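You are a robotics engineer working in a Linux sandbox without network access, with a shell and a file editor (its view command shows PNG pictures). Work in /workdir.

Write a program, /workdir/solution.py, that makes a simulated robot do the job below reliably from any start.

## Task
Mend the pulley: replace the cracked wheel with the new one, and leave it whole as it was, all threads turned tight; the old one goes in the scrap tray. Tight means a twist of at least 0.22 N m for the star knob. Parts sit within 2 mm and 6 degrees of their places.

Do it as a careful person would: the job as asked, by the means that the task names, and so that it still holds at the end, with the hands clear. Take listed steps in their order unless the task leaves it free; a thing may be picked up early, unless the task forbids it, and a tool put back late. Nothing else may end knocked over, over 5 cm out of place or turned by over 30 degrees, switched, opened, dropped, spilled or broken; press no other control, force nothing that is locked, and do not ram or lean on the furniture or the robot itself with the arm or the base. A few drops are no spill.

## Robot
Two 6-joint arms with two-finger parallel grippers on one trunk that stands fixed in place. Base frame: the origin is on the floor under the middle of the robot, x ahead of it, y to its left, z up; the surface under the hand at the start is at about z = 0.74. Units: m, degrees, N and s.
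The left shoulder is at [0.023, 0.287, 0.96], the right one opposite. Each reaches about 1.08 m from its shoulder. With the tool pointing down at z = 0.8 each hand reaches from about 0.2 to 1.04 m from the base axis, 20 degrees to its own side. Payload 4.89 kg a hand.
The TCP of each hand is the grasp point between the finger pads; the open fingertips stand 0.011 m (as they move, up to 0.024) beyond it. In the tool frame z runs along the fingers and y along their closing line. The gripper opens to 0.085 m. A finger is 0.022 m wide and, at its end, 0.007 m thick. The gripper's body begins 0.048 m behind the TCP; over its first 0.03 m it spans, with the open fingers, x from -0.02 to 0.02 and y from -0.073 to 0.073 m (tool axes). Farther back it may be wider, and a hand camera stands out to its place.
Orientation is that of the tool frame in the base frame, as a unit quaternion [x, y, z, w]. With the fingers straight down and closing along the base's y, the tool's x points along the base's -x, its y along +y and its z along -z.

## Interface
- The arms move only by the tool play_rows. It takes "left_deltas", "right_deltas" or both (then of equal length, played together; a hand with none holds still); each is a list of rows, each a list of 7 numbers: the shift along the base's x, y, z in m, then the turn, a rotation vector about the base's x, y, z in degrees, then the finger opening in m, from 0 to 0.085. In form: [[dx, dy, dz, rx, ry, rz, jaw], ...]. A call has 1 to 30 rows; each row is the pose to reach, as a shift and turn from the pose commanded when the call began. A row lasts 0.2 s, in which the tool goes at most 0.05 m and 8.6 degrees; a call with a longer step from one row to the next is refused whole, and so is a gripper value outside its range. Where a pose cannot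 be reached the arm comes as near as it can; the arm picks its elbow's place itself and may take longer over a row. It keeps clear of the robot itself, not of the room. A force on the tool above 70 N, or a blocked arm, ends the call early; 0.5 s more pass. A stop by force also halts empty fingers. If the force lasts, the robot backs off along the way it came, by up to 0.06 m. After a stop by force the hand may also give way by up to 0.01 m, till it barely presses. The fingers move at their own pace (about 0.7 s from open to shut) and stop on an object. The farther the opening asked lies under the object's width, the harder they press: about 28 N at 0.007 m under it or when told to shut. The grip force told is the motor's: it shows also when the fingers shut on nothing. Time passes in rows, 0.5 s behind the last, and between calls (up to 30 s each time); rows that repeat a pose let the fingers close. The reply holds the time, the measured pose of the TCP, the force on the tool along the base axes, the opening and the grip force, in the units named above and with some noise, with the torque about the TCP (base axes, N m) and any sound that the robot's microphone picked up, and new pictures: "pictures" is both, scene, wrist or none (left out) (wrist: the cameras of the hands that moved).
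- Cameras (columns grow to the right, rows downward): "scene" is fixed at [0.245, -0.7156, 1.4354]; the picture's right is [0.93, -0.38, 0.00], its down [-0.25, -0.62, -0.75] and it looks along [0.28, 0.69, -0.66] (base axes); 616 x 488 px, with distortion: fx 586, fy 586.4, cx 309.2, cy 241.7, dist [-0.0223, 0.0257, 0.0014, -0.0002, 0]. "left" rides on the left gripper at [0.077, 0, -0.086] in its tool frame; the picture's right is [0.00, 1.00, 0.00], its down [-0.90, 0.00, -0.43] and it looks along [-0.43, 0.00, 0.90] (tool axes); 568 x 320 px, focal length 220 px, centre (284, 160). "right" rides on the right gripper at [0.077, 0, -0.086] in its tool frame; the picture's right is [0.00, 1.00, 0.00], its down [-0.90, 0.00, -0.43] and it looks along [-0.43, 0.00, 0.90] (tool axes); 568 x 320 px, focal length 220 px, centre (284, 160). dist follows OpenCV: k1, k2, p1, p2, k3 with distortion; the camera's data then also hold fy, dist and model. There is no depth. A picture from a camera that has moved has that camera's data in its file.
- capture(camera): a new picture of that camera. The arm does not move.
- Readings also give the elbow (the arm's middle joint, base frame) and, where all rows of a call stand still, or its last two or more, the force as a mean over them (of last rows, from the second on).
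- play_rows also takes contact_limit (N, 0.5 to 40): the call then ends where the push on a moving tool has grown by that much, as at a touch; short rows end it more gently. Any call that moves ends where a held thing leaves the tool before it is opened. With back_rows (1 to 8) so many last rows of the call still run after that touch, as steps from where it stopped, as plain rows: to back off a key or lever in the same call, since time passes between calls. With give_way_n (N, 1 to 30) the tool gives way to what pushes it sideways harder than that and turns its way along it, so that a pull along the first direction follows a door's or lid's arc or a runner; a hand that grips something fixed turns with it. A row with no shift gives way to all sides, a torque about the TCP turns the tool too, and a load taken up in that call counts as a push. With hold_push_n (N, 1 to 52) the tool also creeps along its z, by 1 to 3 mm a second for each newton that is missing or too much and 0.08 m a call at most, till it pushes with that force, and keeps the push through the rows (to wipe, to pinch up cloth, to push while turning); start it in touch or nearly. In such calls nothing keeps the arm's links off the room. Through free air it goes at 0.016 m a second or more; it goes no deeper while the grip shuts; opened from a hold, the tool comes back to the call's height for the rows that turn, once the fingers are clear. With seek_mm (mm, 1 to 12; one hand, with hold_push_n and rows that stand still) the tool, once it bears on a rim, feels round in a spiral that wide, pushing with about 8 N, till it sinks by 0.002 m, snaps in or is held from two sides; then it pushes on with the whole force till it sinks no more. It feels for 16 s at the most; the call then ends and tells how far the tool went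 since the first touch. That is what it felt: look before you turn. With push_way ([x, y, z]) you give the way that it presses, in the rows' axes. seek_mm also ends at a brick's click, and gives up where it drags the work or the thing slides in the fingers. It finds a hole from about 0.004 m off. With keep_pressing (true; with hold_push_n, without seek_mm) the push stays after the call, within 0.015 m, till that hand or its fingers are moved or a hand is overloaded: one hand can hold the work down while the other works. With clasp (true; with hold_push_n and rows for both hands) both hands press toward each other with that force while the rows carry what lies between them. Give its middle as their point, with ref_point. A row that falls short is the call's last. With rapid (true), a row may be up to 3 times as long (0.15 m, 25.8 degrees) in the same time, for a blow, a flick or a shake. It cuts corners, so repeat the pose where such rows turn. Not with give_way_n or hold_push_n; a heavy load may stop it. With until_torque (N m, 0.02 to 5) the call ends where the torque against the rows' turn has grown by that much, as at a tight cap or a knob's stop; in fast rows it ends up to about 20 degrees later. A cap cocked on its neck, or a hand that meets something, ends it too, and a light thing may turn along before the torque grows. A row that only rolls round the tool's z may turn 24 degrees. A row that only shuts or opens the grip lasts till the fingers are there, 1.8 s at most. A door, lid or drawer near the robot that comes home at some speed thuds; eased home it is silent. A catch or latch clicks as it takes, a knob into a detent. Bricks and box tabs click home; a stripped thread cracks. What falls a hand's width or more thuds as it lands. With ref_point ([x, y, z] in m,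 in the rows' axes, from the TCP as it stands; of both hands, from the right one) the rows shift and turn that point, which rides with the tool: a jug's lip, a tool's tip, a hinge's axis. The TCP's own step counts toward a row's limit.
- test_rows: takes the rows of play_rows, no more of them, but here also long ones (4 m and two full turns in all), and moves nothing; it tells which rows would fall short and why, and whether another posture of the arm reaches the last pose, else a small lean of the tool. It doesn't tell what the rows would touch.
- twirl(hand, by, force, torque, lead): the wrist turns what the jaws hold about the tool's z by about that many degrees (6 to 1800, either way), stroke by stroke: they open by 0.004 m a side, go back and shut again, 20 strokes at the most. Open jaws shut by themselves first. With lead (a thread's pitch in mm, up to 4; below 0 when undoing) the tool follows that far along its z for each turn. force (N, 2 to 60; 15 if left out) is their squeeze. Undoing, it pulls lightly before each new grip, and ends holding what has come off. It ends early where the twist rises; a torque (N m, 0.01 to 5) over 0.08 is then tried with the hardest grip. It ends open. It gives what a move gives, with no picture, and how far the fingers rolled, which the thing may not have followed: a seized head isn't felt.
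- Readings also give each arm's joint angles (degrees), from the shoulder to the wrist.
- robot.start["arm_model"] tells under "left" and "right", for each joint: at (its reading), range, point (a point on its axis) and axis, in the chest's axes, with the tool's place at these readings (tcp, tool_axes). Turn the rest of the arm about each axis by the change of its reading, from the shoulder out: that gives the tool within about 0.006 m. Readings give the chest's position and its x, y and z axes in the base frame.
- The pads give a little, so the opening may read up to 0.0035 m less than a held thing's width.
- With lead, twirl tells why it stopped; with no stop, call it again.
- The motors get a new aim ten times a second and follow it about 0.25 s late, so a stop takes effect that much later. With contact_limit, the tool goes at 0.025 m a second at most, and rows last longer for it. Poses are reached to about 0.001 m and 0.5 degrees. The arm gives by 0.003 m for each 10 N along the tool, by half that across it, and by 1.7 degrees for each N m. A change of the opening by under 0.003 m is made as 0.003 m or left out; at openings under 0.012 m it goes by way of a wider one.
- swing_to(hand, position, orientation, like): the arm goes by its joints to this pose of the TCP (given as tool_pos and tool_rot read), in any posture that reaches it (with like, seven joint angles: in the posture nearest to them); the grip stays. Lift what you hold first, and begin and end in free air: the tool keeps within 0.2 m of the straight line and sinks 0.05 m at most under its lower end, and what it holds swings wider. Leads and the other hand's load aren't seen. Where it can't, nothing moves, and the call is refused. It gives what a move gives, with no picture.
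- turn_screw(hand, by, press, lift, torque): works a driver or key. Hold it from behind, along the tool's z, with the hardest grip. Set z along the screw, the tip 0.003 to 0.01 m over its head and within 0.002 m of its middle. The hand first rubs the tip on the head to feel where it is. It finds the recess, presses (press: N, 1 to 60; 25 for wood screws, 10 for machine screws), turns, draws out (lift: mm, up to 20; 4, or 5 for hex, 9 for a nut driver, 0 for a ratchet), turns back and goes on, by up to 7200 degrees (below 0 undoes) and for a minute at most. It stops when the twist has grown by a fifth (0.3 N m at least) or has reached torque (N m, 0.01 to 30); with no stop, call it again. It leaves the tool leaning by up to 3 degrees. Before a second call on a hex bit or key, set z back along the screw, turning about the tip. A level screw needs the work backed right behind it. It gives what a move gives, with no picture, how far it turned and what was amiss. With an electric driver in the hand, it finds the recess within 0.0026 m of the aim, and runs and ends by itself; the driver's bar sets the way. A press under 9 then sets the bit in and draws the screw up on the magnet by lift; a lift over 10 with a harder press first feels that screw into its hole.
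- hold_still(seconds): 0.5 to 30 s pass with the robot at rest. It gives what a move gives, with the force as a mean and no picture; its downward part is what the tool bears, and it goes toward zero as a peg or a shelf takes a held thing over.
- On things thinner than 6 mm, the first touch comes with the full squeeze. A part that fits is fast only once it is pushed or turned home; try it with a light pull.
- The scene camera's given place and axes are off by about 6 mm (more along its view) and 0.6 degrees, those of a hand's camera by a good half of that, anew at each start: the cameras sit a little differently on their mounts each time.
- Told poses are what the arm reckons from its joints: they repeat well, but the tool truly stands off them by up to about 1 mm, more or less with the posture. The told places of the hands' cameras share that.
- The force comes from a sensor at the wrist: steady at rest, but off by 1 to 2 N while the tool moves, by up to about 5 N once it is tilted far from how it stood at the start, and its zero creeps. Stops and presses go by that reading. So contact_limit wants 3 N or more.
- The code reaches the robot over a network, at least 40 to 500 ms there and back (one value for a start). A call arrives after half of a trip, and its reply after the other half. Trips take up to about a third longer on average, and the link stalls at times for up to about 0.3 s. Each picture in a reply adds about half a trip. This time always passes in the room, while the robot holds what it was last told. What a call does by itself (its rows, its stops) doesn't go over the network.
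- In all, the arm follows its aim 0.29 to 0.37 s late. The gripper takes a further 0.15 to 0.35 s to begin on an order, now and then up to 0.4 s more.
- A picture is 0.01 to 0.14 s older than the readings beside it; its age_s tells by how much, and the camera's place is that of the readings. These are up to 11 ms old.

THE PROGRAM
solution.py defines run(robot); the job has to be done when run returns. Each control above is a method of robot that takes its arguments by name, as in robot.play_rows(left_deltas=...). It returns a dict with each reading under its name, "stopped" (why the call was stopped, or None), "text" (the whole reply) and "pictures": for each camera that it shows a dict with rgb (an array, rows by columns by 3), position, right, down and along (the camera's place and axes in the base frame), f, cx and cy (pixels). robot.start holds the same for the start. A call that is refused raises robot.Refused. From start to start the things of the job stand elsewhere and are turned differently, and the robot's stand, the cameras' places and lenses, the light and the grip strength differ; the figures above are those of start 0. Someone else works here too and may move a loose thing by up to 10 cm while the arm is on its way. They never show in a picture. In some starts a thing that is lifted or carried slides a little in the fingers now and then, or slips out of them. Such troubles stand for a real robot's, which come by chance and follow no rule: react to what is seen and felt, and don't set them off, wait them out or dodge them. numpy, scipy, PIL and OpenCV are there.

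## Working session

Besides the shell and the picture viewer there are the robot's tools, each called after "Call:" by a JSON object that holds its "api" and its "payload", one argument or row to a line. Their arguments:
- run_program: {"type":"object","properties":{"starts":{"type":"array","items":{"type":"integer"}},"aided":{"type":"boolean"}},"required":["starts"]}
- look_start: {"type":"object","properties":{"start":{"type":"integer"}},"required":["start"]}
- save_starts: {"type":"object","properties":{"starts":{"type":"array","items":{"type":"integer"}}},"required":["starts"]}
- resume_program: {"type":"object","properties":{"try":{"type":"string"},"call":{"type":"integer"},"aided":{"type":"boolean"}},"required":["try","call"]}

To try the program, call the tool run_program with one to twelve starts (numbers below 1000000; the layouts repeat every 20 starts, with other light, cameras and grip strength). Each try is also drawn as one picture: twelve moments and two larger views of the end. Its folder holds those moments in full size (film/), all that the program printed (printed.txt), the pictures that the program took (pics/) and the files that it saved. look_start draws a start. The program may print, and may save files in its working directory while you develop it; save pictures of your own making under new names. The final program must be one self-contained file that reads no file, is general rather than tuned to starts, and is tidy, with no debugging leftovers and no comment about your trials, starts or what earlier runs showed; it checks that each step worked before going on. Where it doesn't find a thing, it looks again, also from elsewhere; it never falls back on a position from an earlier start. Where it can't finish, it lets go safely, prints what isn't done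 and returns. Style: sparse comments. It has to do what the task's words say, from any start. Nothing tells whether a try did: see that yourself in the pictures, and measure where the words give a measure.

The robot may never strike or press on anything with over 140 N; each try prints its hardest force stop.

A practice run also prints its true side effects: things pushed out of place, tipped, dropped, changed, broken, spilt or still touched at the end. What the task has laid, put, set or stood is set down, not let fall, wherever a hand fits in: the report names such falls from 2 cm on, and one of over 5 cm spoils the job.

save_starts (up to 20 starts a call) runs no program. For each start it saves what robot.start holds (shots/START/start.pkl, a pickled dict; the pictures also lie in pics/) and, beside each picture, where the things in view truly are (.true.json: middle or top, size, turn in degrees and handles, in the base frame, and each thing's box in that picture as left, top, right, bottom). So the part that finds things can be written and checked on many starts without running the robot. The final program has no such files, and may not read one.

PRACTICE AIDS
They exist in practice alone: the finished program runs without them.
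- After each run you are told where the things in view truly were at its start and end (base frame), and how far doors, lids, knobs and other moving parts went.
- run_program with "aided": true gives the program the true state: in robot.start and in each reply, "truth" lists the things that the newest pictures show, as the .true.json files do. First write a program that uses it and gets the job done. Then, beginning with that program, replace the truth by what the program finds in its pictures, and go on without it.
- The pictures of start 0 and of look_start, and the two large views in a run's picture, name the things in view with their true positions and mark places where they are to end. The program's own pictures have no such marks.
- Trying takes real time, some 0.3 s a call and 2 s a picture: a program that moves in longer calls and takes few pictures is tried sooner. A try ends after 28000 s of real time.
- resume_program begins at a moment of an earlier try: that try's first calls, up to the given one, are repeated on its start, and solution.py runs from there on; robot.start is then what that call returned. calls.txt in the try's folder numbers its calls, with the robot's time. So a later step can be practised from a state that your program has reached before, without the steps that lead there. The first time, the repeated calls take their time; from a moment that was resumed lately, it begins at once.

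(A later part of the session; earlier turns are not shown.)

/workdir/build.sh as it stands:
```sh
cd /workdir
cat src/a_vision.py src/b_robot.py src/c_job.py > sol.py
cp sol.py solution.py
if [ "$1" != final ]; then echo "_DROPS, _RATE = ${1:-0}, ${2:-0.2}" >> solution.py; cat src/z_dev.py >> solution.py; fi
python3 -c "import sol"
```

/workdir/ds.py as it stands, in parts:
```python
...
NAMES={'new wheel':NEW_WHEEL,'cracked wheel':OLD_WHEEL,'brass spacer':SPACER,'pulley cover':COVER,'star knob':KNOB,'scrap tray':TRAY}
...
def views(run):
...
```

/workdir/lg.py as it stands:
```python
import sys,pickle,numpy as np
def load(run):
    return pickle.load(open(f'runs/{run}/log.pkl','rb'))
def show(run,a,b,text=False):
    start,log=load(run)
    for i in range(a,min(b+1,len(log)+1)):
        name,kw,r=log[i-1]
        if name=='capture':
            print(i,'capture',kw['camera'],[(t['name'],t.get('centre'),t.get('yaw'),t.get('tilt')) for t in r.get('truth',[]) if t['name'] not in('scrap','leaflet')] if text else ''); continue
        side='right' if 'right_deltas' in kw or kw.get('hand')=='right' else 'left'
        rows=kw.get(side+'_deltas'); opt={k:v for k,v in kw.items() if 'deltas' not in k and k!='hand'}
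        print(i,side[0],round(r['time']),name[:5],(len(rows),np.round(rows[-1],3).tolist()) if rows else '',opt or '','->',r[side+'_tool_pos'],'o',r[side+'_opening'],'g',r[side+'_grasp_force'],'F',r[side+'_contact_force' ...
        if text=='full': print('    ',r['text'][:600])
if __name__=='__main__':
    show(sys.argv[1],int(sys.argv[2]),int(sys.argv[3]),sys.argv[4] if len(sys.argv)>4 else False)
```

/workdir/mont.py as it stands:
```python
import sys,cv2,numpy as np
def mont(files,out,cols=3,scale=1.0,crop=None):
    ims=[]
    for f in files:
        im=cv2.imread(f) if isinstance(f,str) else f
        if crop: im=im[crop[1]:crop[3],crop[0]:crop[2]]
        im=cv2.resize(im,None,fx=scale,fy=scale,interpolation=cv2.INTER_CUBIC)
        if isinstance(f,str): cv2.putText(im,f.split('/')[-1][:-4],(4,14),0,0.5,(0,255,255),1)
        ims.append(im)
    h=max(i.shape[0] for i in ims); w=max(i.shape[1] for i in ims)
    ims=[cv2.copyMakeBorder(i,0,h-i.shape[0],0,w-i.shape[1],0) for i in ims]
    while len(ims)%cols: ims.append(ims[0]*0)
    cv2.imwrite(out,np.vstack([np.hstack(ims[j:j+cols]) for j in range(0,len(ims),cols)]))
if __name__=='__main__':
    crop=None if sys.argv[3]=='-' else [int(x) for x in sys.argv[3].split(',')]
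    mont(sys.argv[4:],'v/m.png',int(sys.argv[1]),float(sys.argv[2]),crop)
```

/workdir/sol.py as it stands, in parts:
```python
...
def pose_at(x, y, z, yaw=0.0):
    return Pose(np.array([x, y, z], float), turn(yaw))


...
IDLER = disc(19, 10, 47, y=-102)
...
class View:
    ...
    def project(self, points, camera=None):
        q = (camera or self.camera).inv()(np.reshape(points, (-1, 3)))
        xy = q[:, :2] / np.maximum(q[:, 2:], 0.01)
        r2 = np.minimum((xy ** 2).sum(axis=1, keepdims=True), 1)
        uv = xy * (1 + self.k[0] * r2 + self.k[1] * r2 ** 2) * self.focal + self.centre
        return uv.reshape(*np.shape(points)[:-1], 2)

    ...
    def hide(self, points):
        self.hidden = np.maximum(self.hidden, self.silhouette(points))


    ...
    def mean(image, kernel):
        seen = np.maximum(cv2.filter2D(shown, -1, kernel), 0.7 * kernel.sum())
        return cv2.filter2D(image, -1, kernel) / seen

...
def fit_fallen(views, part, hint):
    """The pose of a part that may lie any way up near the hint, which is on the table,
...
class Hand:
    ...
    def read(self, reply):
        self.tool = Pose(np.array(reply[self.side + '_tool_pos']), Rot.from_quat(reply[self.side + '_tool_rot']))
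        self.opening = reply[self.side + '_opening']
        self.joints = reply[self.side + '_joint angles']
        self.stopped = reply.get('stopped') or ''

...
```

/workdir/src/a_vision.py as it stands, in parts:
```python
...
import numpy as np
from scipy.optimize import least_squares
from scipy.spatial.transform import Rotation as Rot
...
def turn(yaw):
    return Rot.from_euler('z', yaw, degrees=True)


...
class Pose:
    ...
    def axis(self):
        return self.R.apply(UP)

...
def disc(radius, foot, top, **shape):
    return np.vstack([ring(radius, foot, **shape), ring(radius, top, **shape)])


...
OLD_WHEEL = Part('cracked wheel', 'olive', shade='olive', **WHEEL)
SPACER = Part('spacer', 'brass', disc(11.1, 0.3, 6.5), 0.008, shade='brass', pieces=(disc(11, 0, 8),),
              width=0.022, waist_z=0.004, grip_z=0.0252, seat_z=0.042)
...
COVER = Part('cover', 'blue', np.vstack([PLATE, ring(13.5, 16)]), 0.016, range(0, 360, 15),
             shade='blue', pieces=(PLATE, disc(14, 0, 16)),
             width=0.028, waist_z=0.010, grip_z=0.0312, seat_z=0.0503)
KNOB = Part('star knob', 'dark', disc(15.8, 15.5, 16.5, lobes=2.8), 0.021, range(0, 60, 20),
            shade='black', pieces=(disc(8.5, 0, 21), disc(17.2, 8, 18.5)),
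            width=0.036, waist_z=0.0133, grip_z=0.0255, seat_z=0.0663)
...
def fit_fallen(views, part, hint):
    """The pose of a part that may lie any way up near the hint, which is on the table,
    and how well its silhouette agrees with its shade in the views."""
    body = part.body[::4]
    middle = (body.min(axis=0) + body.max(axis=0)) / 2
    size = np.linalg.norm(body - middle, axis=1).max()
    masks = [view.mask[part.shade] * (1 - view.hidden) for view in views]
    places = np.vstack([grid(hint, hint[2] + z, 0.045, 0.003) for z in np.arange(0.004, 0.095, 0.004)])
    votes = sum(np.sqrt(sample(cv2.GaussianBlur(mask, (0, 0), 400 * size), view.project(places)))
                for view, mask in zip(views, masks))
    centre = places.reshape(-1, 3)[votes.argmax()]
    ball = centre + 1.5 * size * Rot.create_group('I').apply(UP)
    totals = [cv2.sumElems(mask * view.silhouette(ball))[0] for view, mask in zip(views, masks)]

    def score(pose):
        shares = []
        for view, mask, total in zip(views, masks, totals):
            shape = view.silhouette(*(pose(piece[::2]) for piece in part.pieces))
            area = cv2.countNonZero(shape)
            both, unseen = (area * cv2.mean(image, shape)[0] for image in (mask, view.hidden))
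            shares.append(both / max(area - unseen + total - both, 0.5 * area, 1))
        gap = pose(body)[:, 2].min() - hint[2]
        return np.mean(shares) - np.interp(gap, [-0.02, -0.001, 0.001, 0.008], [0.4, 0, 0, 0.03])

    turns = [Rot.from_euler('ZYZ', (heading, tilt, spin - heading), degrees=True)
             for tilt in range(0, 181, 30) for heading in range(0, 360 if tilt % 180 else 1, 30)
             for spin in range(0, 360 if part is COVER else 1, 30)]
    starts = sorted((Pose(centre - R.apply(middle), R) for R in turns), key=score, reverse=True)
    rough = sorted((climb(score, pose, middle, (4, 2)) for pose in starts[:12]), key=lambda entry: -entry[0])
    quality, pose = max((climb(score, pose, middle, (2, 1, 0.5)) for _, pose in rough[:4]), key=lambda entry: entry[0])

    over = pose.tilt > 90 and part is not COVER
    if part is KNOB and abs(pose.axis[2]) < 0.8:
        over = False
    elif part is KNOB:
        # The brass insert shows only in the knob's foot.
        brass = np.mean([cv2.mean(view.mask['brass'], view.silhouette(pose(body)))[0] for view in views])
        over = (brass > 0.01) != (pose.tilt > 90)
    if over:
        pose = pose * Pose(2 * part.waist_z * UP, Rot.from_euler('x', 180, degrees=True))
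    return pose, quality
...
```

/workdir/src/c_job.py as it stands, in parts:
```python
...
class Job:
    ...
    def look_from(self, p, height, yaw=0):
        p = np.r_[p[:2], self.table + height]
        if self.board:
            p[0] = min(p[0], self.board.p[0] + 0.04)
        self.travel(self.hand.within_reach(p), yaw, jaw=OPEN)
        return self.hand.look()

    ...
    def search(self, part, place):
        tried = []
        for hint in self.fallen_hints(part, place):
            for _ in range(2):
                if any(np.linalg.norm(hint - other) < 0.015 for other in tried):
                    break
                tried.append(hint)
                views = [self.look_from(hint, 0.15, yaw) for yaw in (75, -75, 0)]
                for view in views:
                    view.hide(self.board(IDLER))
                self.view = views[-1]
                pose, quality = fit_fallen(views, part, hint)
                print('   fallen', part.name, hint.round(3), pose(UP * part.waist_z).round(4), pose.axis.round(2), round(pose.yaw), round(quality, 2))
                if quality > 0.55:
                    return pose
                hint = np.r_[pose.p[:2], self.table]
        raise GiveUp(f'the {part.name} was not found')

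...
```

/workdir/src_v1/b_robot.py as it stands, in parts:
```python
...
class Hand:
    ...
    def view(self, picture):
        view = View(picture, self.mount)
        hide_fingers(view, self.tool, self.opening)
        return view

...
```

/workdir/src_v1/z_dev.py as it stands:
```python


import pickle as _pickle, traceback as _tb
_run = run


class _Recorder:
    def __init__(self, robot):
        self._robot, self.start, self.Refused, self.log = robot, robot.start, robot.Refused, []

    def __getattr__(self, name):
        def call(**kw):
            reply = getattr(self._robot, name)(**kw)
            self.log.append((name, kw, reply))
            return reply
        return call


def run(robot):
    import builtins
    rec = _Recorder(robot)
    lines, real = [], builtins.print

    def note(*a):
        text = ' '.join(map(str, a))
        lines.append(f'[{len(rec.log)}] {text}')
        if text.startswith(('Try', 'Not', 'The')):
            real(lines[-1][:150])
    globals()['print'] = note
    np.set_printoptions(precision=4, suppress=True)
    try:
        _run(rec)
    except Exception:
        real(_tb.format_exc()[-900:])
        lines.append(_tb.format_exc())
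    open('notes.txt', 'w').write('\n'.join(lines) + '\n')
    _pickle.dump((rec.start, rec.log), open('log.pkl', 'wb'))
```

```bash
cd /workdir && grep -hE "cover \[|tray \[|in hand star|fallen|put right|see cracked" runs/019*/notes.txt | cut -c1-130; sed -n '/^\[15[0-9]\]/,/^\[17[0-9]\]/p' runs/019_start18/notes.txt | cut -c1-140
```

```text
[53]    set down cover [0.671 0.149 0.74 ] -0.4
[75]    see scrap tray [ 0.7317 -0.1958  0.7403] 24 0.9 1.0
[78]    see scrap tray [ 0.7316 -0.1956  0.7403] 23 0.78 1.0
[114]    see scrap tray [ 0.7323 -0.1966  0.7403] 23 0.94 1.0
[117]    see cracked wheel [ 0.6719 -0.0413  0.7403] 0 0.99 1.0
[128]    tray [1.2 0.2 0. ] 0 0.69
[135]    see cracked wheel [ 0.7329 -0.1969  0.7443] 0 0.96 1.0
[187]    see cover [0.6707 0.1488 0.7403] 0 1.0 1.0
[190]    near cover [0.6706 0.1491 0.7403] -0.0 1.0 yaw 0.11243927831338851
[197]    in hand cover [ 0.  -0.4  0. ] 0.4 0.98 0.0
[205]    cover [-0.2 -0.1 -0. ] -0.0 1.0
[218]    in hand star knob [-0.2 -0.3 -0. ] 0.8 0.68 0.0
[53]    set down cover [ 0.671 -0.     0.74 ] -0.4
[76]    see scrap tray [ 0.6708 -0.2971  0.7402] -2 0.82 1.0
[78]    see scrap tray [ 0.6705 -0.2989  0.7402] -2 0.78 1.0
[117]    see scrap tray [ 0.6704 -0.3004  0.7402] -1 0.86 1.0
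[120]    see cracked wheel [ 0.6163 -0.1791  0.7402] 0 0.94 1.0
[131]    tray [0.9 0.4 0. ] 0 0.63
[138]    see cracked wheel [ 0.6711 -0.301   0.7442] 0 0.97 1.0
[166]    fallen new wheel [0.805 0.104 0.74 ] [0.8047 0.1037 0.7465] [-0. -0.  1.] 160 0.94
[211]    see cover [ 0.671  -0.0009  0.7402] 0 1.0 1.0
[214]    near cover [ 0.6712 -0.001   0.7402] 0.3 1.0 yaw 0.35123614637961964
[221]    in hand cover [ 0.1 -0.8  0. ] 0.6 0.94 0.0
[229]    cover [ 0.2 -0.4 -0. ] 0.0 1.0
[242]    in hand star knob [-0.4 -0.5 -0. ] -0.2 0.64 0.0
[54]    set down cover [0.671 0.099 0.74 ] -0.5
[76]    see scrap tray [ 0.848  -0.266   0.7404] 50 0.0 1.0
[76]    see scrap tray [ 0.8859 -0.231   0.7404] 70 0.75 1.0
[76]    see scrap tray [ 0.8858 -0.231   0.7404] 70 0.75 1.0
[79]    see scrap tray [ 0.8788 -0.2204  0.7404] 159 0.76 1.0
[117]    see scrap tray [ 0.8801 -0.2199  0.7404] 160 0.81 1.0
[120]    see cracked wheel [ 0.6718 -0.0898  0.7404] 0 0.99 1.0
[127]    see scrap tray [ 0.8801 -0.2198  0.7404] 160 0.79 1.0
[139]    see scrap tray [ 0.8801 -0.2197  0.7404] 160 0.78 1.0
[142]    see cracked wheel [ 0.5751 -0.0694  0.7404] 0 0.91 1.0
[154]    tray [1.2 0.1 0. ] 0 0.69
[162]    see cracked wheel [ 0.8804 -0.22    0.7444] 0 0.96 1.0
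[209]    see cover [0.6702 0.099  0.7404] -1 1.0 1.0
[212]    near cover [0.6702 0.0991 0.7404] -0.9 1.0 yaw -0.8379534702196878
[219]    in hand cover [ 0.5 -0.2  0. ] 0.5 0.91 0.0
[227]    cover [-0.1 -0.3 -0. ] -0.3 1.0
[240]    in hand star knob [-0.3 -0.5  0. ] 0.5 0.77 0.0
[52]    set down cover [0.671 0.199 0.742] -0.7
[74]    see scrap tray [ 0.7894 -0.1207  0.7416] 16 0.72 1.0
[77]    see scrap tray [ 0.7889 -0.1189  0.7416] 16 0.79 1.0
[112]    see scrap tray [ 0.789  -0.119   0.7416] 16 0.82 1.0
[115]    see cracked wheel [0.67   0.0095 0.7416] 0 1.0 1.0
[122]    see scrap tray [ 0.7889 -0.1189  0.7416] 16 0.81 1.0
[133]    see scrap tray [ 0.7892 -0.1188  0.7416] 16 0.82 1.0
[137]    see cracked wheel [0.6077 0.0337 0.7416] 0 1.0 1.0
[149]    tray [1.4 0.2 0. ] 0 0.65
[157]    see cracked wheel [ 0.7896 -0.1187  0.7456] 0 0.96 1.0
[203]    see cover [0.671  0.1995 0.7416] 0 1.0 1.0
[206]    near cover [0.6708 0.1998 0.7416] -0.1 1.0 yaw -0.18266849793698725
[213]    in hand cover [0.1 0.2 0. ] 0.5 0.96 0.0
[221]    cover [ 0.3 -0.2 -0. ] 0.1 1.0
[234]    in hand star knob [-0.4  0.   0. ] -0.5 0.72 0.0
[150]    see new wheel [0.8046 0.1046 0.7402] 0 0.97 1.0
[150]    see new wheel [ 0.7887 -0.0491  0.7402] 0 0.46 0.0
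[150]    see new wheel [0.9812 0.0455 0.7402] 0 0.29 0.47
[153]    near new wheel [0.8048 0.1044 0.7402] -0.0 1.0 yaw 0.0
[158] Trying again: the new wheel slipped out of the fingers
[166]    fallen new wheel [0.805 0.104 0.74 ] [0.8047 0.1037 0.7465] [-0. -0.  1.] 160 0.94
[168]    see new wheel [0.8049 0.1036 0.7402] 0 0.99 1.0
[168]    see new wheel [ 0.789  -0.0487  0.7402] 0 0.47 0.0
[168]    see new wheel [0.9816 0.0458 0.7402] 0 0.25 0.5
[170] stack 25.6
```

```bash
cd /workdir && sh build.sh 4 0.22 && cat > rep.py <<'E'
import sys,glob,re
from lg import load
import numpy as np
for pat in sys.argv[1:]:
  for d in sorted(glob.glob('runs/'+pat)):
    st,log=load(d[5:]); print('==',d[5:],len(log))
    for l in open(d+'/notes.txt'):
        m=re.match(r'\[(\d+)\]\s+(.*)',l)
        if not m: print(l.rstrip()[:150]); continue
        i,t=int(m[1]),m[2]
        if t.startswith('fallen'):
            name={'spacer':'brass spacer','cover':'pulley cover'}.get(n:=t[7:t.index('[')].strip(),n)
            T=[x for x in log[i-1][2].get('truth',[]) if x['name']==name]
            print(i,re.sub(r'\s+',' ',t[7:t.index('[')]+t[t.index(']')+1:]),'| true',*( (T[0]['centre'],T[0]['tilt']) if T else '?'))
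        elif t.startswith(('Trying','Not','put right')) and 'slipped' not in t: print(i,t[:110])
E
```

```text
(no output)
```

Call:
{"api": "run_program", "payload": {
  "starts": [0,1,3,4,7,9],
  "aided": true
}}

```text
start 0: the program ran to its end; ended at 375 s after 100 calls; force stops 0; side effects: none; picture: runs/020_start0/film.png
truly, at the start (base frame, m): new wheel middle [0.515, 0.157, 0.748], turned 61.0 degrees; pulley cover middle [0.636, -0.011, 0.798], turned -90.0 degrees; star knob middle [0.636, 0.01, 0.817], turned -90.0 degrees; cracked wheel middle [0.636, 0.01, 0.774], turned -90.0 degrees; scrap top [0.556, -0.292, 0.744], turned -69.0 degrees; scrap tray middle [0.556, -0.292, 0.755], turned -69.0 degrees; leaflet middle [0.837, 0.041, 0.873], turned -92.0 degrees
truly, at the end (base frame, m): new wheel middle [0.515, 0.157, 0.748], turned 61.0 degrees; brass spacer middle [0.477, 0.033, 0.744], turned -90.0 degrees; pulley cover middle [0.521, 0.029, 0.748], turned -90.0 degrees; star knob middle [0.522, -0.07, 0.75], turned -91.0 degrees; cracked wheel middle [0.636, 0.01, 0.774], turned -90.0 degrees; scrap top [0.556, -0.292, 0.744], turned -69.0 degrees
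[98] Not finished, as the spacer was not found. Still to do: take off the spacer; put the cracked wheel in the scrap tra

start 1: the program ran to its end; ended at 651 s after 262 calls; force stops 0; side effects: none; picture: runs/020_start1/film.png
truly, at the start (base frame, m): new wheel middle [0.743, 0.23, 0.748], turned -33.0 degrees; pulley cover middle [0.636, -0.011, 0.798], turned -90.0 degrees; star knob middle [0.636, 0.01, 0.817], turned -90.0 degrees; cracked wheel middle [0.636, 0.01, 0.774], turned -90.0 degrees; scrap top [0.605, -0.282, 0.744], turned -104.0 degrees; scrap tray middle [0.605, -0.282, 0.755], turned -104.0 degrees; leaflet middle [0.88, -0.122, 0.873], turned -97.0 degrees
truly, at the end (base frame, m): new wheel middle [0.636, 0.01, 0.774], turned 57.0 degrees; brass spacer middle [0.488, 0.149, 0.744], turned -72.0 degrees; pulley cover middle [0.521, 0.029, 0.748], turned -90.0 degrees; star knob middle [0.52, -0.069, 0.75], turned -104.0 degrees; cracked wheel middle [0.606, -0.283, 0.752], turned 133.0 degrees; scrap top [0.605, -0.282, 0.744], turned -104.0 degrees
[260] Not finished, as the spacer was not found. Still to do: fit the spacer; fit the cover; fit the star knob; tighten

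start 3: the program ran to its end; ended at 460 s after 122 calls; force stops 0; side effects: none; picture: runs/020_start3/film.png
truly, at the start (base frame, m): new wheel middle [0.749, 0.369, 0.748], turned -141.0 degrees; pulley cover middle [0.786, 0.089, 0.798], turned -90.0 degrees; star knob middle [0.786, 0.11, 0.817], turned -90.0 degrees; cracked wheel middle [0.786, 0.11, 0.774], turned -90.0 degrees; scrap top [0.754, -0.118, 0.744], turned -97.0 degrees; scrap tray middle [0.754, -0.118, 0.755], turned -97.0 degrees
truly, at the end (base frame, m): new wheel middle [0.749, 0.369, 0.748], turned -141.0 degrees; brass spacer middle [0.566, 0.111, 0.744], turned 17.0 degrees; pulley cover middle [0.671, 0.129, 0.748], turned -90.0 degrees; star knob middle [0.671, 0.029, 0.75], turned -92.0 degrees; cracked wheel middle [0.786, 0.109, 0.774], turned -91.0 degrees; scrap top [0.754, -0.118, 0.744], turned -97.0 degrees
[120] Not finished, as the spacer was not found. Still to do: take off the spacer; put the cracked wheel in the scrap tr

start 4: the program ran to its end; ended at 366 s after 99 calls; force stops 0; side effects: none; picture: runs/020_start4/film.png
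truly, at the start (base frame, m): new wheel middle [0.57, 0.244, 0.748], turned 86.0 degrees; pulley cover middle [0.636, 0.039, 0.798], turned -90.0 degrees; star knob middle [0.636, 0.06, 0.817], turned -90.0 degrees; cracked wheel middle [0.636, 0.06, 0.774], turned -90.0 degrees; scrap top [0.552, -0.232, 0.744], turned -64.0 degrees; scrap tray middle [0.552, -0.232, 0.755], turned -64.0 degrees
truly, at the end (base frame, m): new wheel middle [0.57, 0.244, 0.748], turned 86.0 degrees; brass spacer middle [0.52, 0.196, 0.744], turned -88.0 degrees; pulley cover middle [0.522, 0.079, 0.748], turned -90.0 degrees; star knob middle [0.521, -0.02, 0.75], turned -90.0 degrees; cracked wheel middle [0.636, 0.06, 0.774], turned -90.0 degrees; scrap top [0.552, -0.232, 0.744], turned -64.0 degrees
[97] Not finished, as the spacer was not found. Still to do: take off the spacer; put the cracked wheel in the scrap tra

start 7: the program ran to its end; ended at 942 s after 321 calls; force stops 0; side effects: none; picture: runs/020_start7/film.png
truly, at the start (base frame, m): new wheel middle [0.614, 0.194, 0.748], turned -78.0 degrees; pulley cover middle [0.686, 0.039, 0.798], turned -90.0 degrees; star knob middle [0.686, 0.06, 0.817], turned -90.0 degrees; cracked wheel middle [0.686, 0.06, 0.774], turned -90.0 degrees; scrap top [0.621, -0.165, 0.744], turned -92.0 degrees; scrap tray middle [0.621, -0.165, 0.755], turned -92.0 degrees
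truly, at the end (base frame, m): new wheel middle [0.614, 0.194, 0.748], turned -78.0 degrees; pulley cover middle [0.686, 0.039, 0.799], turned -90.0 degrees; star knob middle [0.411, 0.065, 0.75], turned -149.0 degrees; cracked wheel middle [0.686, 0.06, 0.774], turned -90.0 degrees; scrap top [0.621, -0.165, 0.744], turned -92.0 degrees
[318] Not finished, as the star knob could not be set upright. Still to do: take off the star knob; take off the cover;

start 9: the program ran to its end; ended at 1096 s after 317 calls; force stops 0; side effects: none; picture: runs/020_start9/film.png
truly, at the start (base frame, m): new wheel middle [0.716, 0.03, 0.748], turned -153.0 degrees; pulley cover middle [0.636, 0.039, 0.798], turned -90.0 degrees; star knob middle [0.636, 0.06, 0.817], turned -90.0 degrees; cracked wheel middle [0.636, 0.06, 0.774], turned -90.0 degrees; scrap top [0.527, -0.223, 0.744], turned -76.0 degrees; scrap tray middle [0.527, -0.223, 0.755], turned -76.0 degrees
truly, at the end (base frame, m): new wheel middle [0.636, 0.06, 0.774], turned -73.0 degrees; pulley cover middle [0.636, 0.039, 0.798], turned -90.0 degrees; star knob middle [0.636, 0.06, 0.817], turned -131.0 degrees; cracked wheel middle [0.527, -0.222, 0.752], turned -158.0 degrees; scrap top [0.527, -0.223, 0.744], turned -76.0 degrees
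[314] The pulley is mended and the cracked wheel is in the scrap tray.
```

```bash
cd /workdir && python3 rep.py '020*' | cut -c1-150 | head -70
```

```text
== 020_start0 100
78 spacer [0.4771 0.0331 0.7451] [-0.17 0.01 0.99] 4 0.5 | true [0.477, 0.033, 0.744] 0
98 Not finished, as the spacer was not found. Still to do: take off the spacer; put the cracked wheel in the scra
== 020_start1 262
100 cracked wheel [ 0.6022 -0.1569 0.7472] [0. 0. 1.] 10 0.93 | true [0.601, -0.157, 0.748] 0
131 cracked wheel [ 0.6028 -0.1561 0.7482] [ 0.03 -0.01 1. ] 19 0.93 | true [0.602, -0.157, 0.748] 0
162 cracked wheel [ 0.6028 -0.1564 0.7478] [ 0. -0.04 1. ] -158 0.93 | true [0.602, -0.157, 0.748] 0
239 spacer [0.4886 0.1489 0.745 ] [-0.04 -0.13 0.99] 20 0.51 | true [0.488, 0.149, 0.744] 0
260 Not finished, as the spacer was not found. Still to do: fit the spacer; fit the cover; fit the star knob; tigh
== 020_start3 122
80 spacer [0.7654 0.1101 0.7838] [-0.3 0.1 0.95] 24 0.71 | true [0.765, 0.11, 0.786] 0
83 put right -20 18 0 18.137867373206323 [0.566 0.11  0.74 ]
102 spacer [0.5657 0.1118 0.7453] [-0.2 0.07 0.98] 19 0.5 | true [0.566, 0.111, 0.744] 0
120 Not finished, as the spacer was not found. Still to do: take off the spacer; put the cracked wheel in the scra
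== 020_start4 99
77 spacer [0.5199 0.1968 0.75 ] [0.62 0.12 0.77] -21 0.5 | true [0.52, 0.196, 0.744] 0
97 Not finished, as the spacer was not found. Still to do: take off the spacer; put the cracked wheel in the scra
== 020_start7 321
45 star knob [0.5317 0.0684 0.7542] [-0.61 -0.09 -0.79] -120 0.86 | true [0.531, 0.067, 0.75] 0
48 put right 10 142 0 0 [0.466 0.061 0.74 ]
66 star knob [0.466 0.0535 0.7552] [0.49 0.24 0.84] 28 0.85 | true [0.466, 0.052, 0.75] 0
66 put right 30 -33 0 -32.981959233690425 [0.466 0.061 0.74 ]
81 star knob [0.4716 0.0619 0.7555] [0.64 0.1 0.76] 11 0.85 | true [0.471, 0.061, 0.75] 0
81 put right 10 -40 0 -35.0 [0.466 0.061 0.74 ]
98 star knob [0.4689 0.0622 0.7553] [ 0.14 -0.73 0.67] -1 0.86 | true [0.468, 0.063, 0.753] 40
98 put right 100 48 -35.0 13.149598267135957 [0.466 0.061 0.74 ]
114 star knob [0.4672 0.0599 0.7556] [0.6 0.14 0.78] 2 0.85 | true [0.466, 0.059, 0.75] 0
114 put right 10 -38 0 -35.0 [0.466 0.061 0.74 ]
131 star knob [0.4647 0.0612 0.7549] [ 0.01 -0.72 0.7 ] -8 0.86 | true [0.464, 0.062, 0.753] 40
131 put right 90 46 -35.0 10.67230195016883 [0.466 0.061 0.74 ]
147 star knob [0.4669 0.0596 0.7537] [-0.54 -0.29 -0.79] -104 0.85 | true [0.467, 0.059, 0.75] 0
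147 put right 30 142 0 0 [0.466 0.061 0.74 ]
163 star knob [ 0.5648 -0.0413 0.7551] [ 0.63 -0. 0.77] -19 0.86 | true [0.563, -0.042, 0.75] 0
166 put right 0 -39 0 -35.0 [0.466 0.061 0.74 ]
182 star knob [0.4772 0.0116 0.7471] [ 0. 0. -1.] -132 0.71 | true [0.477, 0.011, 0.75] 180
184 put right 0 180 0 0 [0.41  0.061 0.74 ]
201 star knob [0.4102 0.0611 0.7476] [-0.05 -0.01 -1. ] -140 0.71 | true [0.41, 0.061, 0.75] 180
201 put right 90 180 -35 68 [0.41  0.061 0.74 ]
218 star knob [0.4135 0.0437 0.7563] [-0.01 -1. -0.02] -1 0.86 | true [0.413, 0.046, 0.758] 90
218 put right 90 91 -35.0 56.20731576565902 [0.41  0.061 0.74 ]
235 star knob [0.4118 0.0627 0.7492] [-0.02 0.21 0.98] -93 0.86 | true [0.41, 0.062, 0.75] 0
235 put right 100 -12 12.08120127941341 0.0 [0.41  0.061 0.74 ]
254 star knob [0.411 0.0649 0.7551] [0.54 0.3 0.78] -57 0.85 | true [0.41, 0.063, 0.75] 0
254 put right 30 -38 0 -35.0 [0.41  0.061 0.74 ]
271 star knob [0.4118 0.0609 0.7549] [ 0.04 -0.7 0.71] -9 0.87 | true [0.411, 0.062, 0.753] 39
271 put right 90 45 -35.0 9.809679939928117 [0.41  0.061 0.74 ]
287 star knob [0.4112 0.06 0.7497] [-0.23 0.13 0.96] -155 0.86 | true [0.41, 0.059, 0.75] 0
287 put right 150 -15 0 -15.207783152034029 [0.41  0.061 0.74 ]
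308 star knob [0.4112 0.0644 0.7497] [-0.13 0.21 0.97] -173 0.86 | true [0.41, 0.064, 0.75] 0
308 put right 120 -14 0 -14.097279244026527 [0.41  0.061 0.74 ]
318 Not finished, as the star knob could not be set upright. Still to do: take off the star knob; take off the cov
== 020_start9 317
43 star knob [0.4215 0.087 0.756 ] [-0.84 0.54 -0.03] 59 0.88 | true [0.424, 0.085, 0.758] 90
45 put right -30 92 0 68.0 [0.36 0.06 0.74]
62 star knob [0.3126 0.0914 0.7473] [ 0. 0.04 -1. ] -150 0.72 | true [0.313, 0.091, 0.75] 180
65 put right -90 180 0 0 [0.416 0.06  0.74 ]
81 star knob [0.3128 0.0894 0.7468] [ 0. 0. -1.] -172 0.72 | true [0.313, 0.089, 0.75] 180
84 put right 10 180 0 0 [0.416 0.06  0.74 ]
100 star knob [0.3136 0.064 0.7468] [ 0. 0. -1.] -172 0.73 | true [0.314, 0.064, 0.75] 180
103 put right 0 180 0 0 [0.416 0.06  0.74 ]
120 star knob [0.3836 0.0613 0.7484] [ 0.18 -0.11 -0.98] 173 0.7 | true [0.384, 0.061, 0.75] 180
120 put right 90 180 -35 68 [0.416 0.06  0.74 ]
135 star knob [0.337 0.0836 0.7489] [-0.2 -0.17 0.96] -174 0.87 | true [0.336, 0.083, 0.75] 0
138 put right 40 15 0 15.387829866688124 [0.416 0.06  0.74 ]
159 star knob [0.4169 0.0567 0.7489] [-0.2 0.01 0.98] 177 0.85 | true [0.416, 0.057, 0.75] 0
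```

```bash
cd /workdir && cat > fv.py <<'E'
from ds import *
TN={'spacer':'brass spacer','cover':'pulley cover'}
def cases(pat):
    for d in sorted(glob.glob('runs/'+pat)):
        run=d[5:]; L=[l for l in open(d+'/notes.txt') if ' fallen ' in l]
        if not L: continue
        V=list(views(run)); idx={v.i:k for k,v in enumerate(V)}
        b=[l for l in open(d+'/notes.txt') if '] screws' in l and l.count('[')==3][-1]
        g=re.search(r'screws \d+ \[(.*?)\] ([-\d.e]+)',b); board=pose_at(*np.array(g[1].split(),float),float(g[2]))
        for l in L:
            m=re.match(r'\[(\d+)\]\s+fallen (.*?) \[(.*?)\]',l); k=idx[int(m[1])]
            name=TN.get(m[2],m[2]); vs=V[k-2:k+1]
            for v in vs: v.hide(board(IDLER))
            hint=np.array(m[3].split(),float); hint[2]=vs[0].table
            t=next((v.truth[name] for v in vs[::-1] if name in v.truth),None)
            yield dict(run=run,i=int(m[1]),views=vs,name=name,part=NAMES[name],hint=hint,truth=t,board=board)
def tile(v,part,pose,half=22,sc=4,centre=None):
    c=v.project(pose(part.body) if centre is None else np.array([centre])).mean(0).round().astype(int)
    M=np.array([[sc,0,-(c[0]-half)*sc],[0,sc,-(c[1]-half)*sc]],float); n=int(2*half*sc)
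    im=np.clip(cv2.warpAffine(v.rgb[:,:,::-1],M,(n,n),flags=cv2.INTER_CUBIC)*1.7,0,255).astype(np.uint8)
    mk=cv2.warpAffine(np.dstack([v.mask[part.shade],v.mask[part.shade],np.maximum(v.mask[part.shade],v.hidden*.4)])*200,M,(n,n)).astype(np.uint8)
    S=np.zeros((n,n),np.uint8)
    for pc in part.pieces: cv2.fillConvexPoly(S,cv2.convexHull((v.project(pose(pc))@M[:,:2].T+M[:,2]).round().astype(np.int32)),1)
    cs,_=cv2.findContours(S,cv2.RETR_EXTERNAL,cv2.CHAIN_APPROX_NONE)
    cv2.drawContours(mk,cs,-1,(0,0,255),1)
    return np.hstack([im,mk])
if __name__=='__main__':
    C=list(cases('020*')); pickle.dump([(c['run'],c['i']) for c in C],open('/tmp/ci.pkl','wb'))
    rows=[]
    for c in C:
        if (c['run'][4:],c['i']) in (('start0',78),('start7',66),('start7',98),('start7',201),('start7',218)):
            t=c['truth']
            pose=pose_at(*t['centre'][:2],c['hint'][2]) if t['tilt']==0 else fit_fallen(c['views'],c['part'],c['hint'])[0]
            rows.append(np.hstack([tile(v,c['part'],pose) for v in c['views']]))
    cv2.imwrite('v/m.png',np.vstack(rows))
E
python3 fv.py
```

```text
(no output)
```

View /workdir/v/m.png

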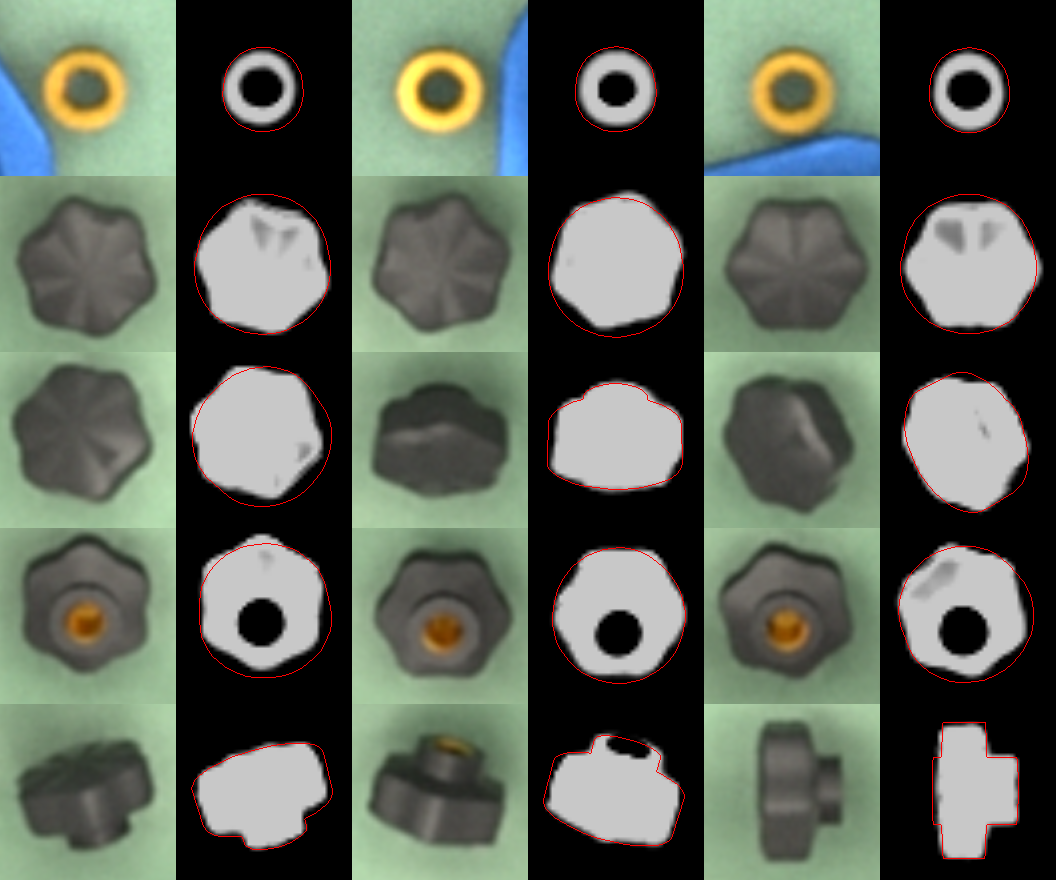

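```bash
cd /workdir && python3 - <<'E'
s=open('src/a_vision.py').read()
s=s.replace("pieces=(disc(11, 0, 8),)","pieces=(disc(10.4, 0.5, 7.5),)")
s=s.replace("pieces=(disc(8.5, 0, 21), disc(17.2, 8, 18.5))","pieces=(disc(8.5, 0, 21), disc(15.6, 8, 18, lobes=2.6))")
s=s.replace("from scipy.optimize","from scipy.ndimage import binary_fill_holes\nfrom scipy.optimize")
s=s.replace("""    masks = [view.mask[part.shade] * (1 - view.hidden) for view in views]
""","""    masks = [binary_fill_holes(view.mask[part.shade] > 0.5) * (1 - view.hidden) for view in views]
""")
s=s.replace("for spin in range(0, 360 if part is COVER else 1, 30)]","for spin in range(0, part.yaws.stop, 30)]")
s=s.replace("abs(pose.axis[2]) < 0.8","abs(pose.axis[2]) < 0.5")
open('src/a_vision.py','w').write(s)
E
sh build.sh; cat > fe.py <<'E'
from fv import *
import sys,time
out=[]
for c in cases(sys.argv[1]):
    t=c['truth']
    if t is None: continue
    t0=time.time(); pose,q=fit_fallen(c['views'],c['part'],c['hint'])
    b=pose(c['part'].body); mid=(b.min(0)+b.max(0))/2
    tt=t['tilt'] if c['part'] in (KNOB,COVER) else min(t['tilt'],180-t['tilt'])
    out.append(f"{c['run'][9:]}/{c['i']} {c['name'].split()[-1][:2]} {tt}>{pose.tilt:.0f} e{np.linalg.norm(mid-t['centre'])*1000:.0f} q{q:.2f}")
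print('; '.join(out), round(time.time()-t0,1))
E
python3 fe.py '020*'
```

```text
0/78 sp 0>5 e1 q0.82; 1/100 wh 0>0 e1 q0.95; 1/131 wh 0>3 e2 q0.95; 1/162 wh 0>0 e1 q0.95; 1/239 sp 0>2 e1 q0.83; 3/80 sp 0>5 e1 q0.91; 3/102 sp 0>7 e1 q0.82; 4/77 sp 0>9 e2 q0.83; 7/45 kn 0>26 e2 q0.91; 7/66 kn 0>30 e1 q0.92; 7/81 kn 0>13 e3 q0.91; 7/98 kn 40>41 e2 q0.89; 7/114 kn 0>5 e4 q0.90; 7/131 kn 40>48 e2 q0.89; 7/147 kn 0>24 e1 q0.91; 7/163 kn 0>21 e3 q0.92; 7/182 kn 180>180 e1 q0.88; 7/201 kn 180>180 e1 q0.89; 7/218 kn 90>87 e1 q0.87; 7/235 kn 0>9 e4 q0.92; 7/254 kn 0>10 e3 q0.91; 7/271 kn 39>40 e2 q0.89; 7/287 kn 0>10 e4 q0.92; 7/308 kn 0>13 e4 q0.91; 9/43 kn 90>90 e4 q0.90; 9/62 kn 180>180 e1 q0.89; 9/81 kn 180>180 e1 q0.89; 9/100 kn 180>180 e1 q0.89; 9/120 kn 180>180 e1 q0.89; 9/135 kn 0>16 e2 q0.93; 9/159 kn 0>11 e2 q0.92 0.7
```

```bash
cd /workdir && python3 - <<'E'
s=open('src/a_vision.py').read()
s=s.replace("""        gap = pose(body)[:, 2].min() - hint[2]
        return np.mean(shares) - np.interp(gap, [-0.02, -0.001, 0.001, 0.008], [0.4, 0, 0, 0.03])
""","""        gap = pose(body)[:, 2].min() - hint[2]
        unlikely = np.interp(gap, [-0.02, -0.001, 0.001, 0.008], [0.4, 0, 0, 0.03])
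        return np.mean(shares) - unlikely - 0.1 * min(np.hypot(*pose.axis[:2]), 0.3)
""")
open('src/a_vision.py','w').write(s)
s=open('src/c_job.py').read()
s=s.replace("views = [self.look_from(hint, 0.15, yaw) for yaw in (75, -75, 0)]","views = [self.look_from(hint - turn(yaw).apply((0.04, 0, 0)), 0.13, yaw) for yaw in (80, -80, 0)]")
open('src/c_job.py','w').write(s)
E
sh build.sh 4 0.22; python3 fe.py '020*'; python3 rep.py '020_start9' | tail -5; grep -A3 "^\[45\]\|^\[62\]" runs/020_start9/notes.txt | cut -c1-120 | head -12
```

```text
0/78 sp 0>0 e1 q0.82; 1/100 wh 0>0 e1 q0.95; 1/131 wh 0>1 e1 q0.96; 1/162 wh 0>0 e1 q0.95; 1/239 sp 0>0 e1 q0.83; 3/80 sp 0>0 e2 q0.91; 3/102 sp 0>2 e1 q0.83; 4/77 sp 0>0 e1 q0.83; 7/45 kn 0>0 e4 q0.91; 7/66 kn 0>0 e4 q0.90; 7/81 kn 0>3 e4 q0.90; 7/98 kn 40>41 e2 q0.86; 7/114 kn 0>0 e3 q0.90; 7/131 kn 40>48 e2 q0.86; 7/147 kn 0>3 e4 q0.90; 7/163 kn 0>0 e3 q0.91; 7/182 kn 180>179 e2 q0.88; 7/201 kn 180>180 e1 q0.89; 7/218 kn 90>87 e1 q0.84; 7/235 kn 0>4 e3 q0.91; 7/254 kn 0>2 e3 q0.90; 7/271 kn 39>0 e8 q0.87; 7/287 kn 0>0 e3 q0.91; 7/308 kn 0>1 e3 q0.90; 9/43 kn 90>90 e4 q0.87; 9/62 kn 180>180 e1 q0.89; 9/81 kn 180>180 e1 q0.89; 9/100 kn 180>180 e1 q0.89; 9/120 kn 180>179 e1 q0.89; 9/135 kn 0>0 e4 q0.92; 9/159 kn 0>2 e4 q0.91 0.7
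120 star knob [0.3836 0.0613 0.7484] [ 0.18 -0.11 -0.98] 173 0.7 | true [0.384, 0.061, 0.75] 180
120 put right 90 180 -35 68 [0.416 0.06  0.74 ]
135 star knob [0.337 0.0836 0.7489] [-0.2 -0.17 0.96] -174 0.87 | true [0.336, 0.083, 0.75] 0
138 put right 40 15 0 15.387829866688124 [0.416 0.06  0.74 ]
159 star knob [0.4169 0.0567 0.7489] [-0.2 0.01 0.98] 177 0.85 | true [0.416, 0.057, 0.75] 0
[45]    put right -30 92 0 68.0 [0.36 0.06 0.74]
[52] Try drop
[53] Trying again: the star knob slipped out of the fingers
[62]    fallen star knob [0.313 0.091 0.74 ] [0.3126 0.0914 0.7473] [ 0.    0.04 -1.  ] -150 0.72
[65]    put right -90 180 0 0 [0.416 0.06  0.74 ]
[72] Try drop
[73] Trying again: the star knob slipped out of the fingers
```

Call:
{"api": "run_program", "payload": {
  "starts": [0,1,3,4,7,9],
  "aided": true
}}

```text
start 0: the program ran to its end; ended at 1002 s after 355 calls; force stops 0; side effects: none; picture: runs/021_start0/film.png
truly, at the start (base frame, m): new wheel middle [0.515, 0.157, 0.748], turned 61.0 degrees; pulley cover middle [0.636, -0.011, 0.798], turned -90.0 degrees; star knob middle [0.636, 0.01, 0.817], turned -90.0 degrees; cracked wheel middle [0.636, 0.01, 0.774], turned -90.0 degrees; scrap top [0.556, -0.292, 0.744], turned -69.0 degrees; scrap tray middle [0.556, -0.292, 0.755], turned -69.0 degrees; leaflet middle [0.837, 0.041, 0.873], turned -92.0 degrees
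truly, at the end (base frame, m): new wheel middle [0.636, 0.009, 0.774], turned 150.0 degrees; pulley cover middle [0.636, -0.01, 0.798], turned -90.0 degrees; star knob middle [0.636, 0.01, 0.817], turned -102.0 degrees; cracked wheel middle [0.557, -0.292, 0.752], turned -105.0 degrees; scrap top [0.556, -0.292, 0.744], turned -69.0 degrees
[269] Trying again: the cover is no longer where it was
[352] The pulley is mended and the cracked wheel is in the scrap tray.

start 1: the program ran to its end; ended at 942 s after 402 calls; force stops 0; side effects: none; picture: runs/021_start1/film.png
truly, at the start (base frame, m): new wheel middle [0.743, 0.23, 0.748], turned -33.0 degrees; pulley cover middle [0.636, -0.011, 0.798], turned -90.0 degrees; star knob middle [0.636, 0.01, 0.817], turned -90.0 degrees; cracked wheel middle [0.636, 0.01, 0.774], turned -90.0 degrees; scrap top [0.605, -0.282, 0.744], turned -104.0 degrees; scrap tray middle [0.605, -0.282, 0.755], turned -104.0 degrees; leaflet middle [0.88, -0.122, 0.873], turned -97.0 degrees
truly, at the end (base frame, m): new wheel middle [0.636, 0.01, 0.774], turned 48.0 degrees; pulley cover middle [0.636, -0.011, 0.799], turned -90.0 degrees; star knob middle [0.524, -0.104, 0.753], turned -101.0 degrees; cracked wheel middle [0.606, -0.283, 0.752], turned 166.0 degrees; scrap top [0.605, -0.282, 0.744], turned -104.0 degrees
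[208] Trying again: the fingers missed the cover
[238] Trying again: the cover does not sit where it belongs
[316] Trying again: the star knob is no longer where it was
[327] Trying again: the star knob is no longer where it was
[338] Trying again: the star knob is no longer where it was
[356] Trying again: the star knob is no longer where it was
[367] Trying again: the star knob is no longer where it was
[378] Trying again: the star knob is no longer where it was
[389] Trying again: the star knob is no longer where it was
[400] Trying again: the star knob is no longer where it was
[400] Not finished, as too many tries went wrong. Still to do: fit the star knob; tighten the star knob.

start 3: the program ran to its end; ended at 1176 s after 382 calls; force stops 0; side effects: none; picture: runs/021_start3/film.png
truly, at the start (base frame, m): new wheel middle [0.749, 0.369, 0.748], turned -141.0 degrees; pulley cover middle [0.786, 0.089, 0.798], turned -90.0 degrees; star knob middle [0.786, 0.11, 0.817], turned -90.0 degrees; cracked wheel middle [0.786, 0.11, 0.774], turned -90.0 degrees; scrap top [0.754, -0.118, 0.744], turned -97.0 degrees; scrap tray middle [0.754, -0.118, 0.755], turned -97.0 degrees
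truly, at the end (base frame, m): new wheel middle [0.786, 0.11, 0.774], turned -60.0 degrees; pulley cover middle [0.786, 0.089, 0.798], turned -90.0 degrees; star knob middle [0.786, 0.11, 0.817], turned -104.0 degrees; cracked wheel middle [0.756, -0.115, 0.752], turned -33.0 degrees; scrap top [0.755, -0.115, 0.744], turned -97.0 degrees
[379] The pulley is mended and the cracked wheel is in the scrap tray.

start 4: the program ran to its end; ended at 352 s after 93 calls; force stops 0; side effects: none; picture: runs/021_start4/film.png
truly, at the start (base frame, m): new wheel middle [0.57, 0.244, 0.748], turned 86.0 degrees; pulley cover middle [0.636, 0.039, 0.798], turned -90.0 degrees; star knob middle [0.636, 0.06, 0.817], turned -90.0 degrees; cracked wheel middle [0.636, 0.06, 0.774], turned -90.0 degrees; scrap top [0.552, -0.232, 0.744], turned -64.0 degrees; scrap tray middle [0.552, -0.232, 0.755], turned -64.0 degrees
truly, at the end (base frame, m): new wheel middle [0.57, 0.244, 0.748], turned 86.0 degrees; brass spacer middle [0.536, 0.059, 0.75], turned -89.0 degrees; pulley cover middle [0.521, 0.08, 0.748], turned -90.0 degrees; star knob middle [0.521, -0.02, 0.75], turned -89.0 degrees; cracked wheel middle [0.636, 0.06, 0.774], turned -90.0 degrees; scrap top [0.552, -0.232, 0.744], turned -64.0 degrees
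[91] Not finished, as the spacer was not found. Still to do: take off the spacer; put the cracked wheel in the scrap tra

start 7: the program ran to its end; ended at 926 s after 305 calls; force stops 0; side effects: none; picture: runs/021_start7/film.png
truly, at the start (base frame, m): new wheel middle [0.614, 0.194, 0.748], turned -78.0 degrees; pulley cover middle [0.686, 0.039, 0.798], turned -90.0 degrees; star knob middle [0.686, 0.06, 0.817], turned -90.0 degrees; cracked wheel middle [0.686, 0.06, 0.774], turned -90.0 degrees; scrap top [0.621, -0.165, 0.744], turned -92.0 degrees; scrap tray middle [0.621, -0.165, 0.755], turned -92.0 degrees
truly, at the end (base frame, m): new wheel middle [0.686, 0.059, 0.774], turned 10.0 degrees; pulley cover middle [0.686, 0.04, 0.798], turned -90.0 degrees; star knob middle [0.686, 0.06, 0.817], turned -157.0 degrees; cracked wheel middle [0.62, -0.164, 0.752], turned 178.0 degrees; scrap top [0.622, -0.165, 0.744], turned -92.0 degrees
[302] The pulley is mended and the cracked wheel is in the scrap tray.

start 9: the program ran to its end; ended at 1116 s after 345 calls; force stops 0; side effects: none; picture: runs/021_start9/film.png
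truly, at the start (base frame, m): new wheel middle [0.716, 0.03, 0.748], turned -153.0 degrees; pulley cover middle [0.636, 0.039, 0.798], turned -90.0 degrees; star knob middle [0.636, 0.06, 0.817], turned -90.0 degrees; cracked wheel middle [0.636, 0.06, 0.774], turned -90.0 degrees; scrap top [0.527, -0.223, 0.744], turned -76.0 degrees; scrap tray middle [0.527, -0.223, 0.755], turned -76.0 degrees
truly, at the end (base frame, m): new wheel middle [0.636, 0.06, 0.774], turned -63.0 degrees; pulley cover middle [0.637, 0.039, 0.798], turned -90.0 degrees; star knob middle [0.636, 0.06, 0.817], turned -113.0 degrees; cracked wheel middle [0.527, -0.223, 0.752], turned -111.0 degrees; scrap top [0.527, -0.223, 0.744], turned -76.0 degrees
[92] Trying again: the fingers met something beside the spacer
[189] Trying again: the cracked wheel is no longer where it was
[264] Trying again: the spacer did not go down on the axle
[342] The pulley is mended and the cracked wheel is in the scrap tray.
```

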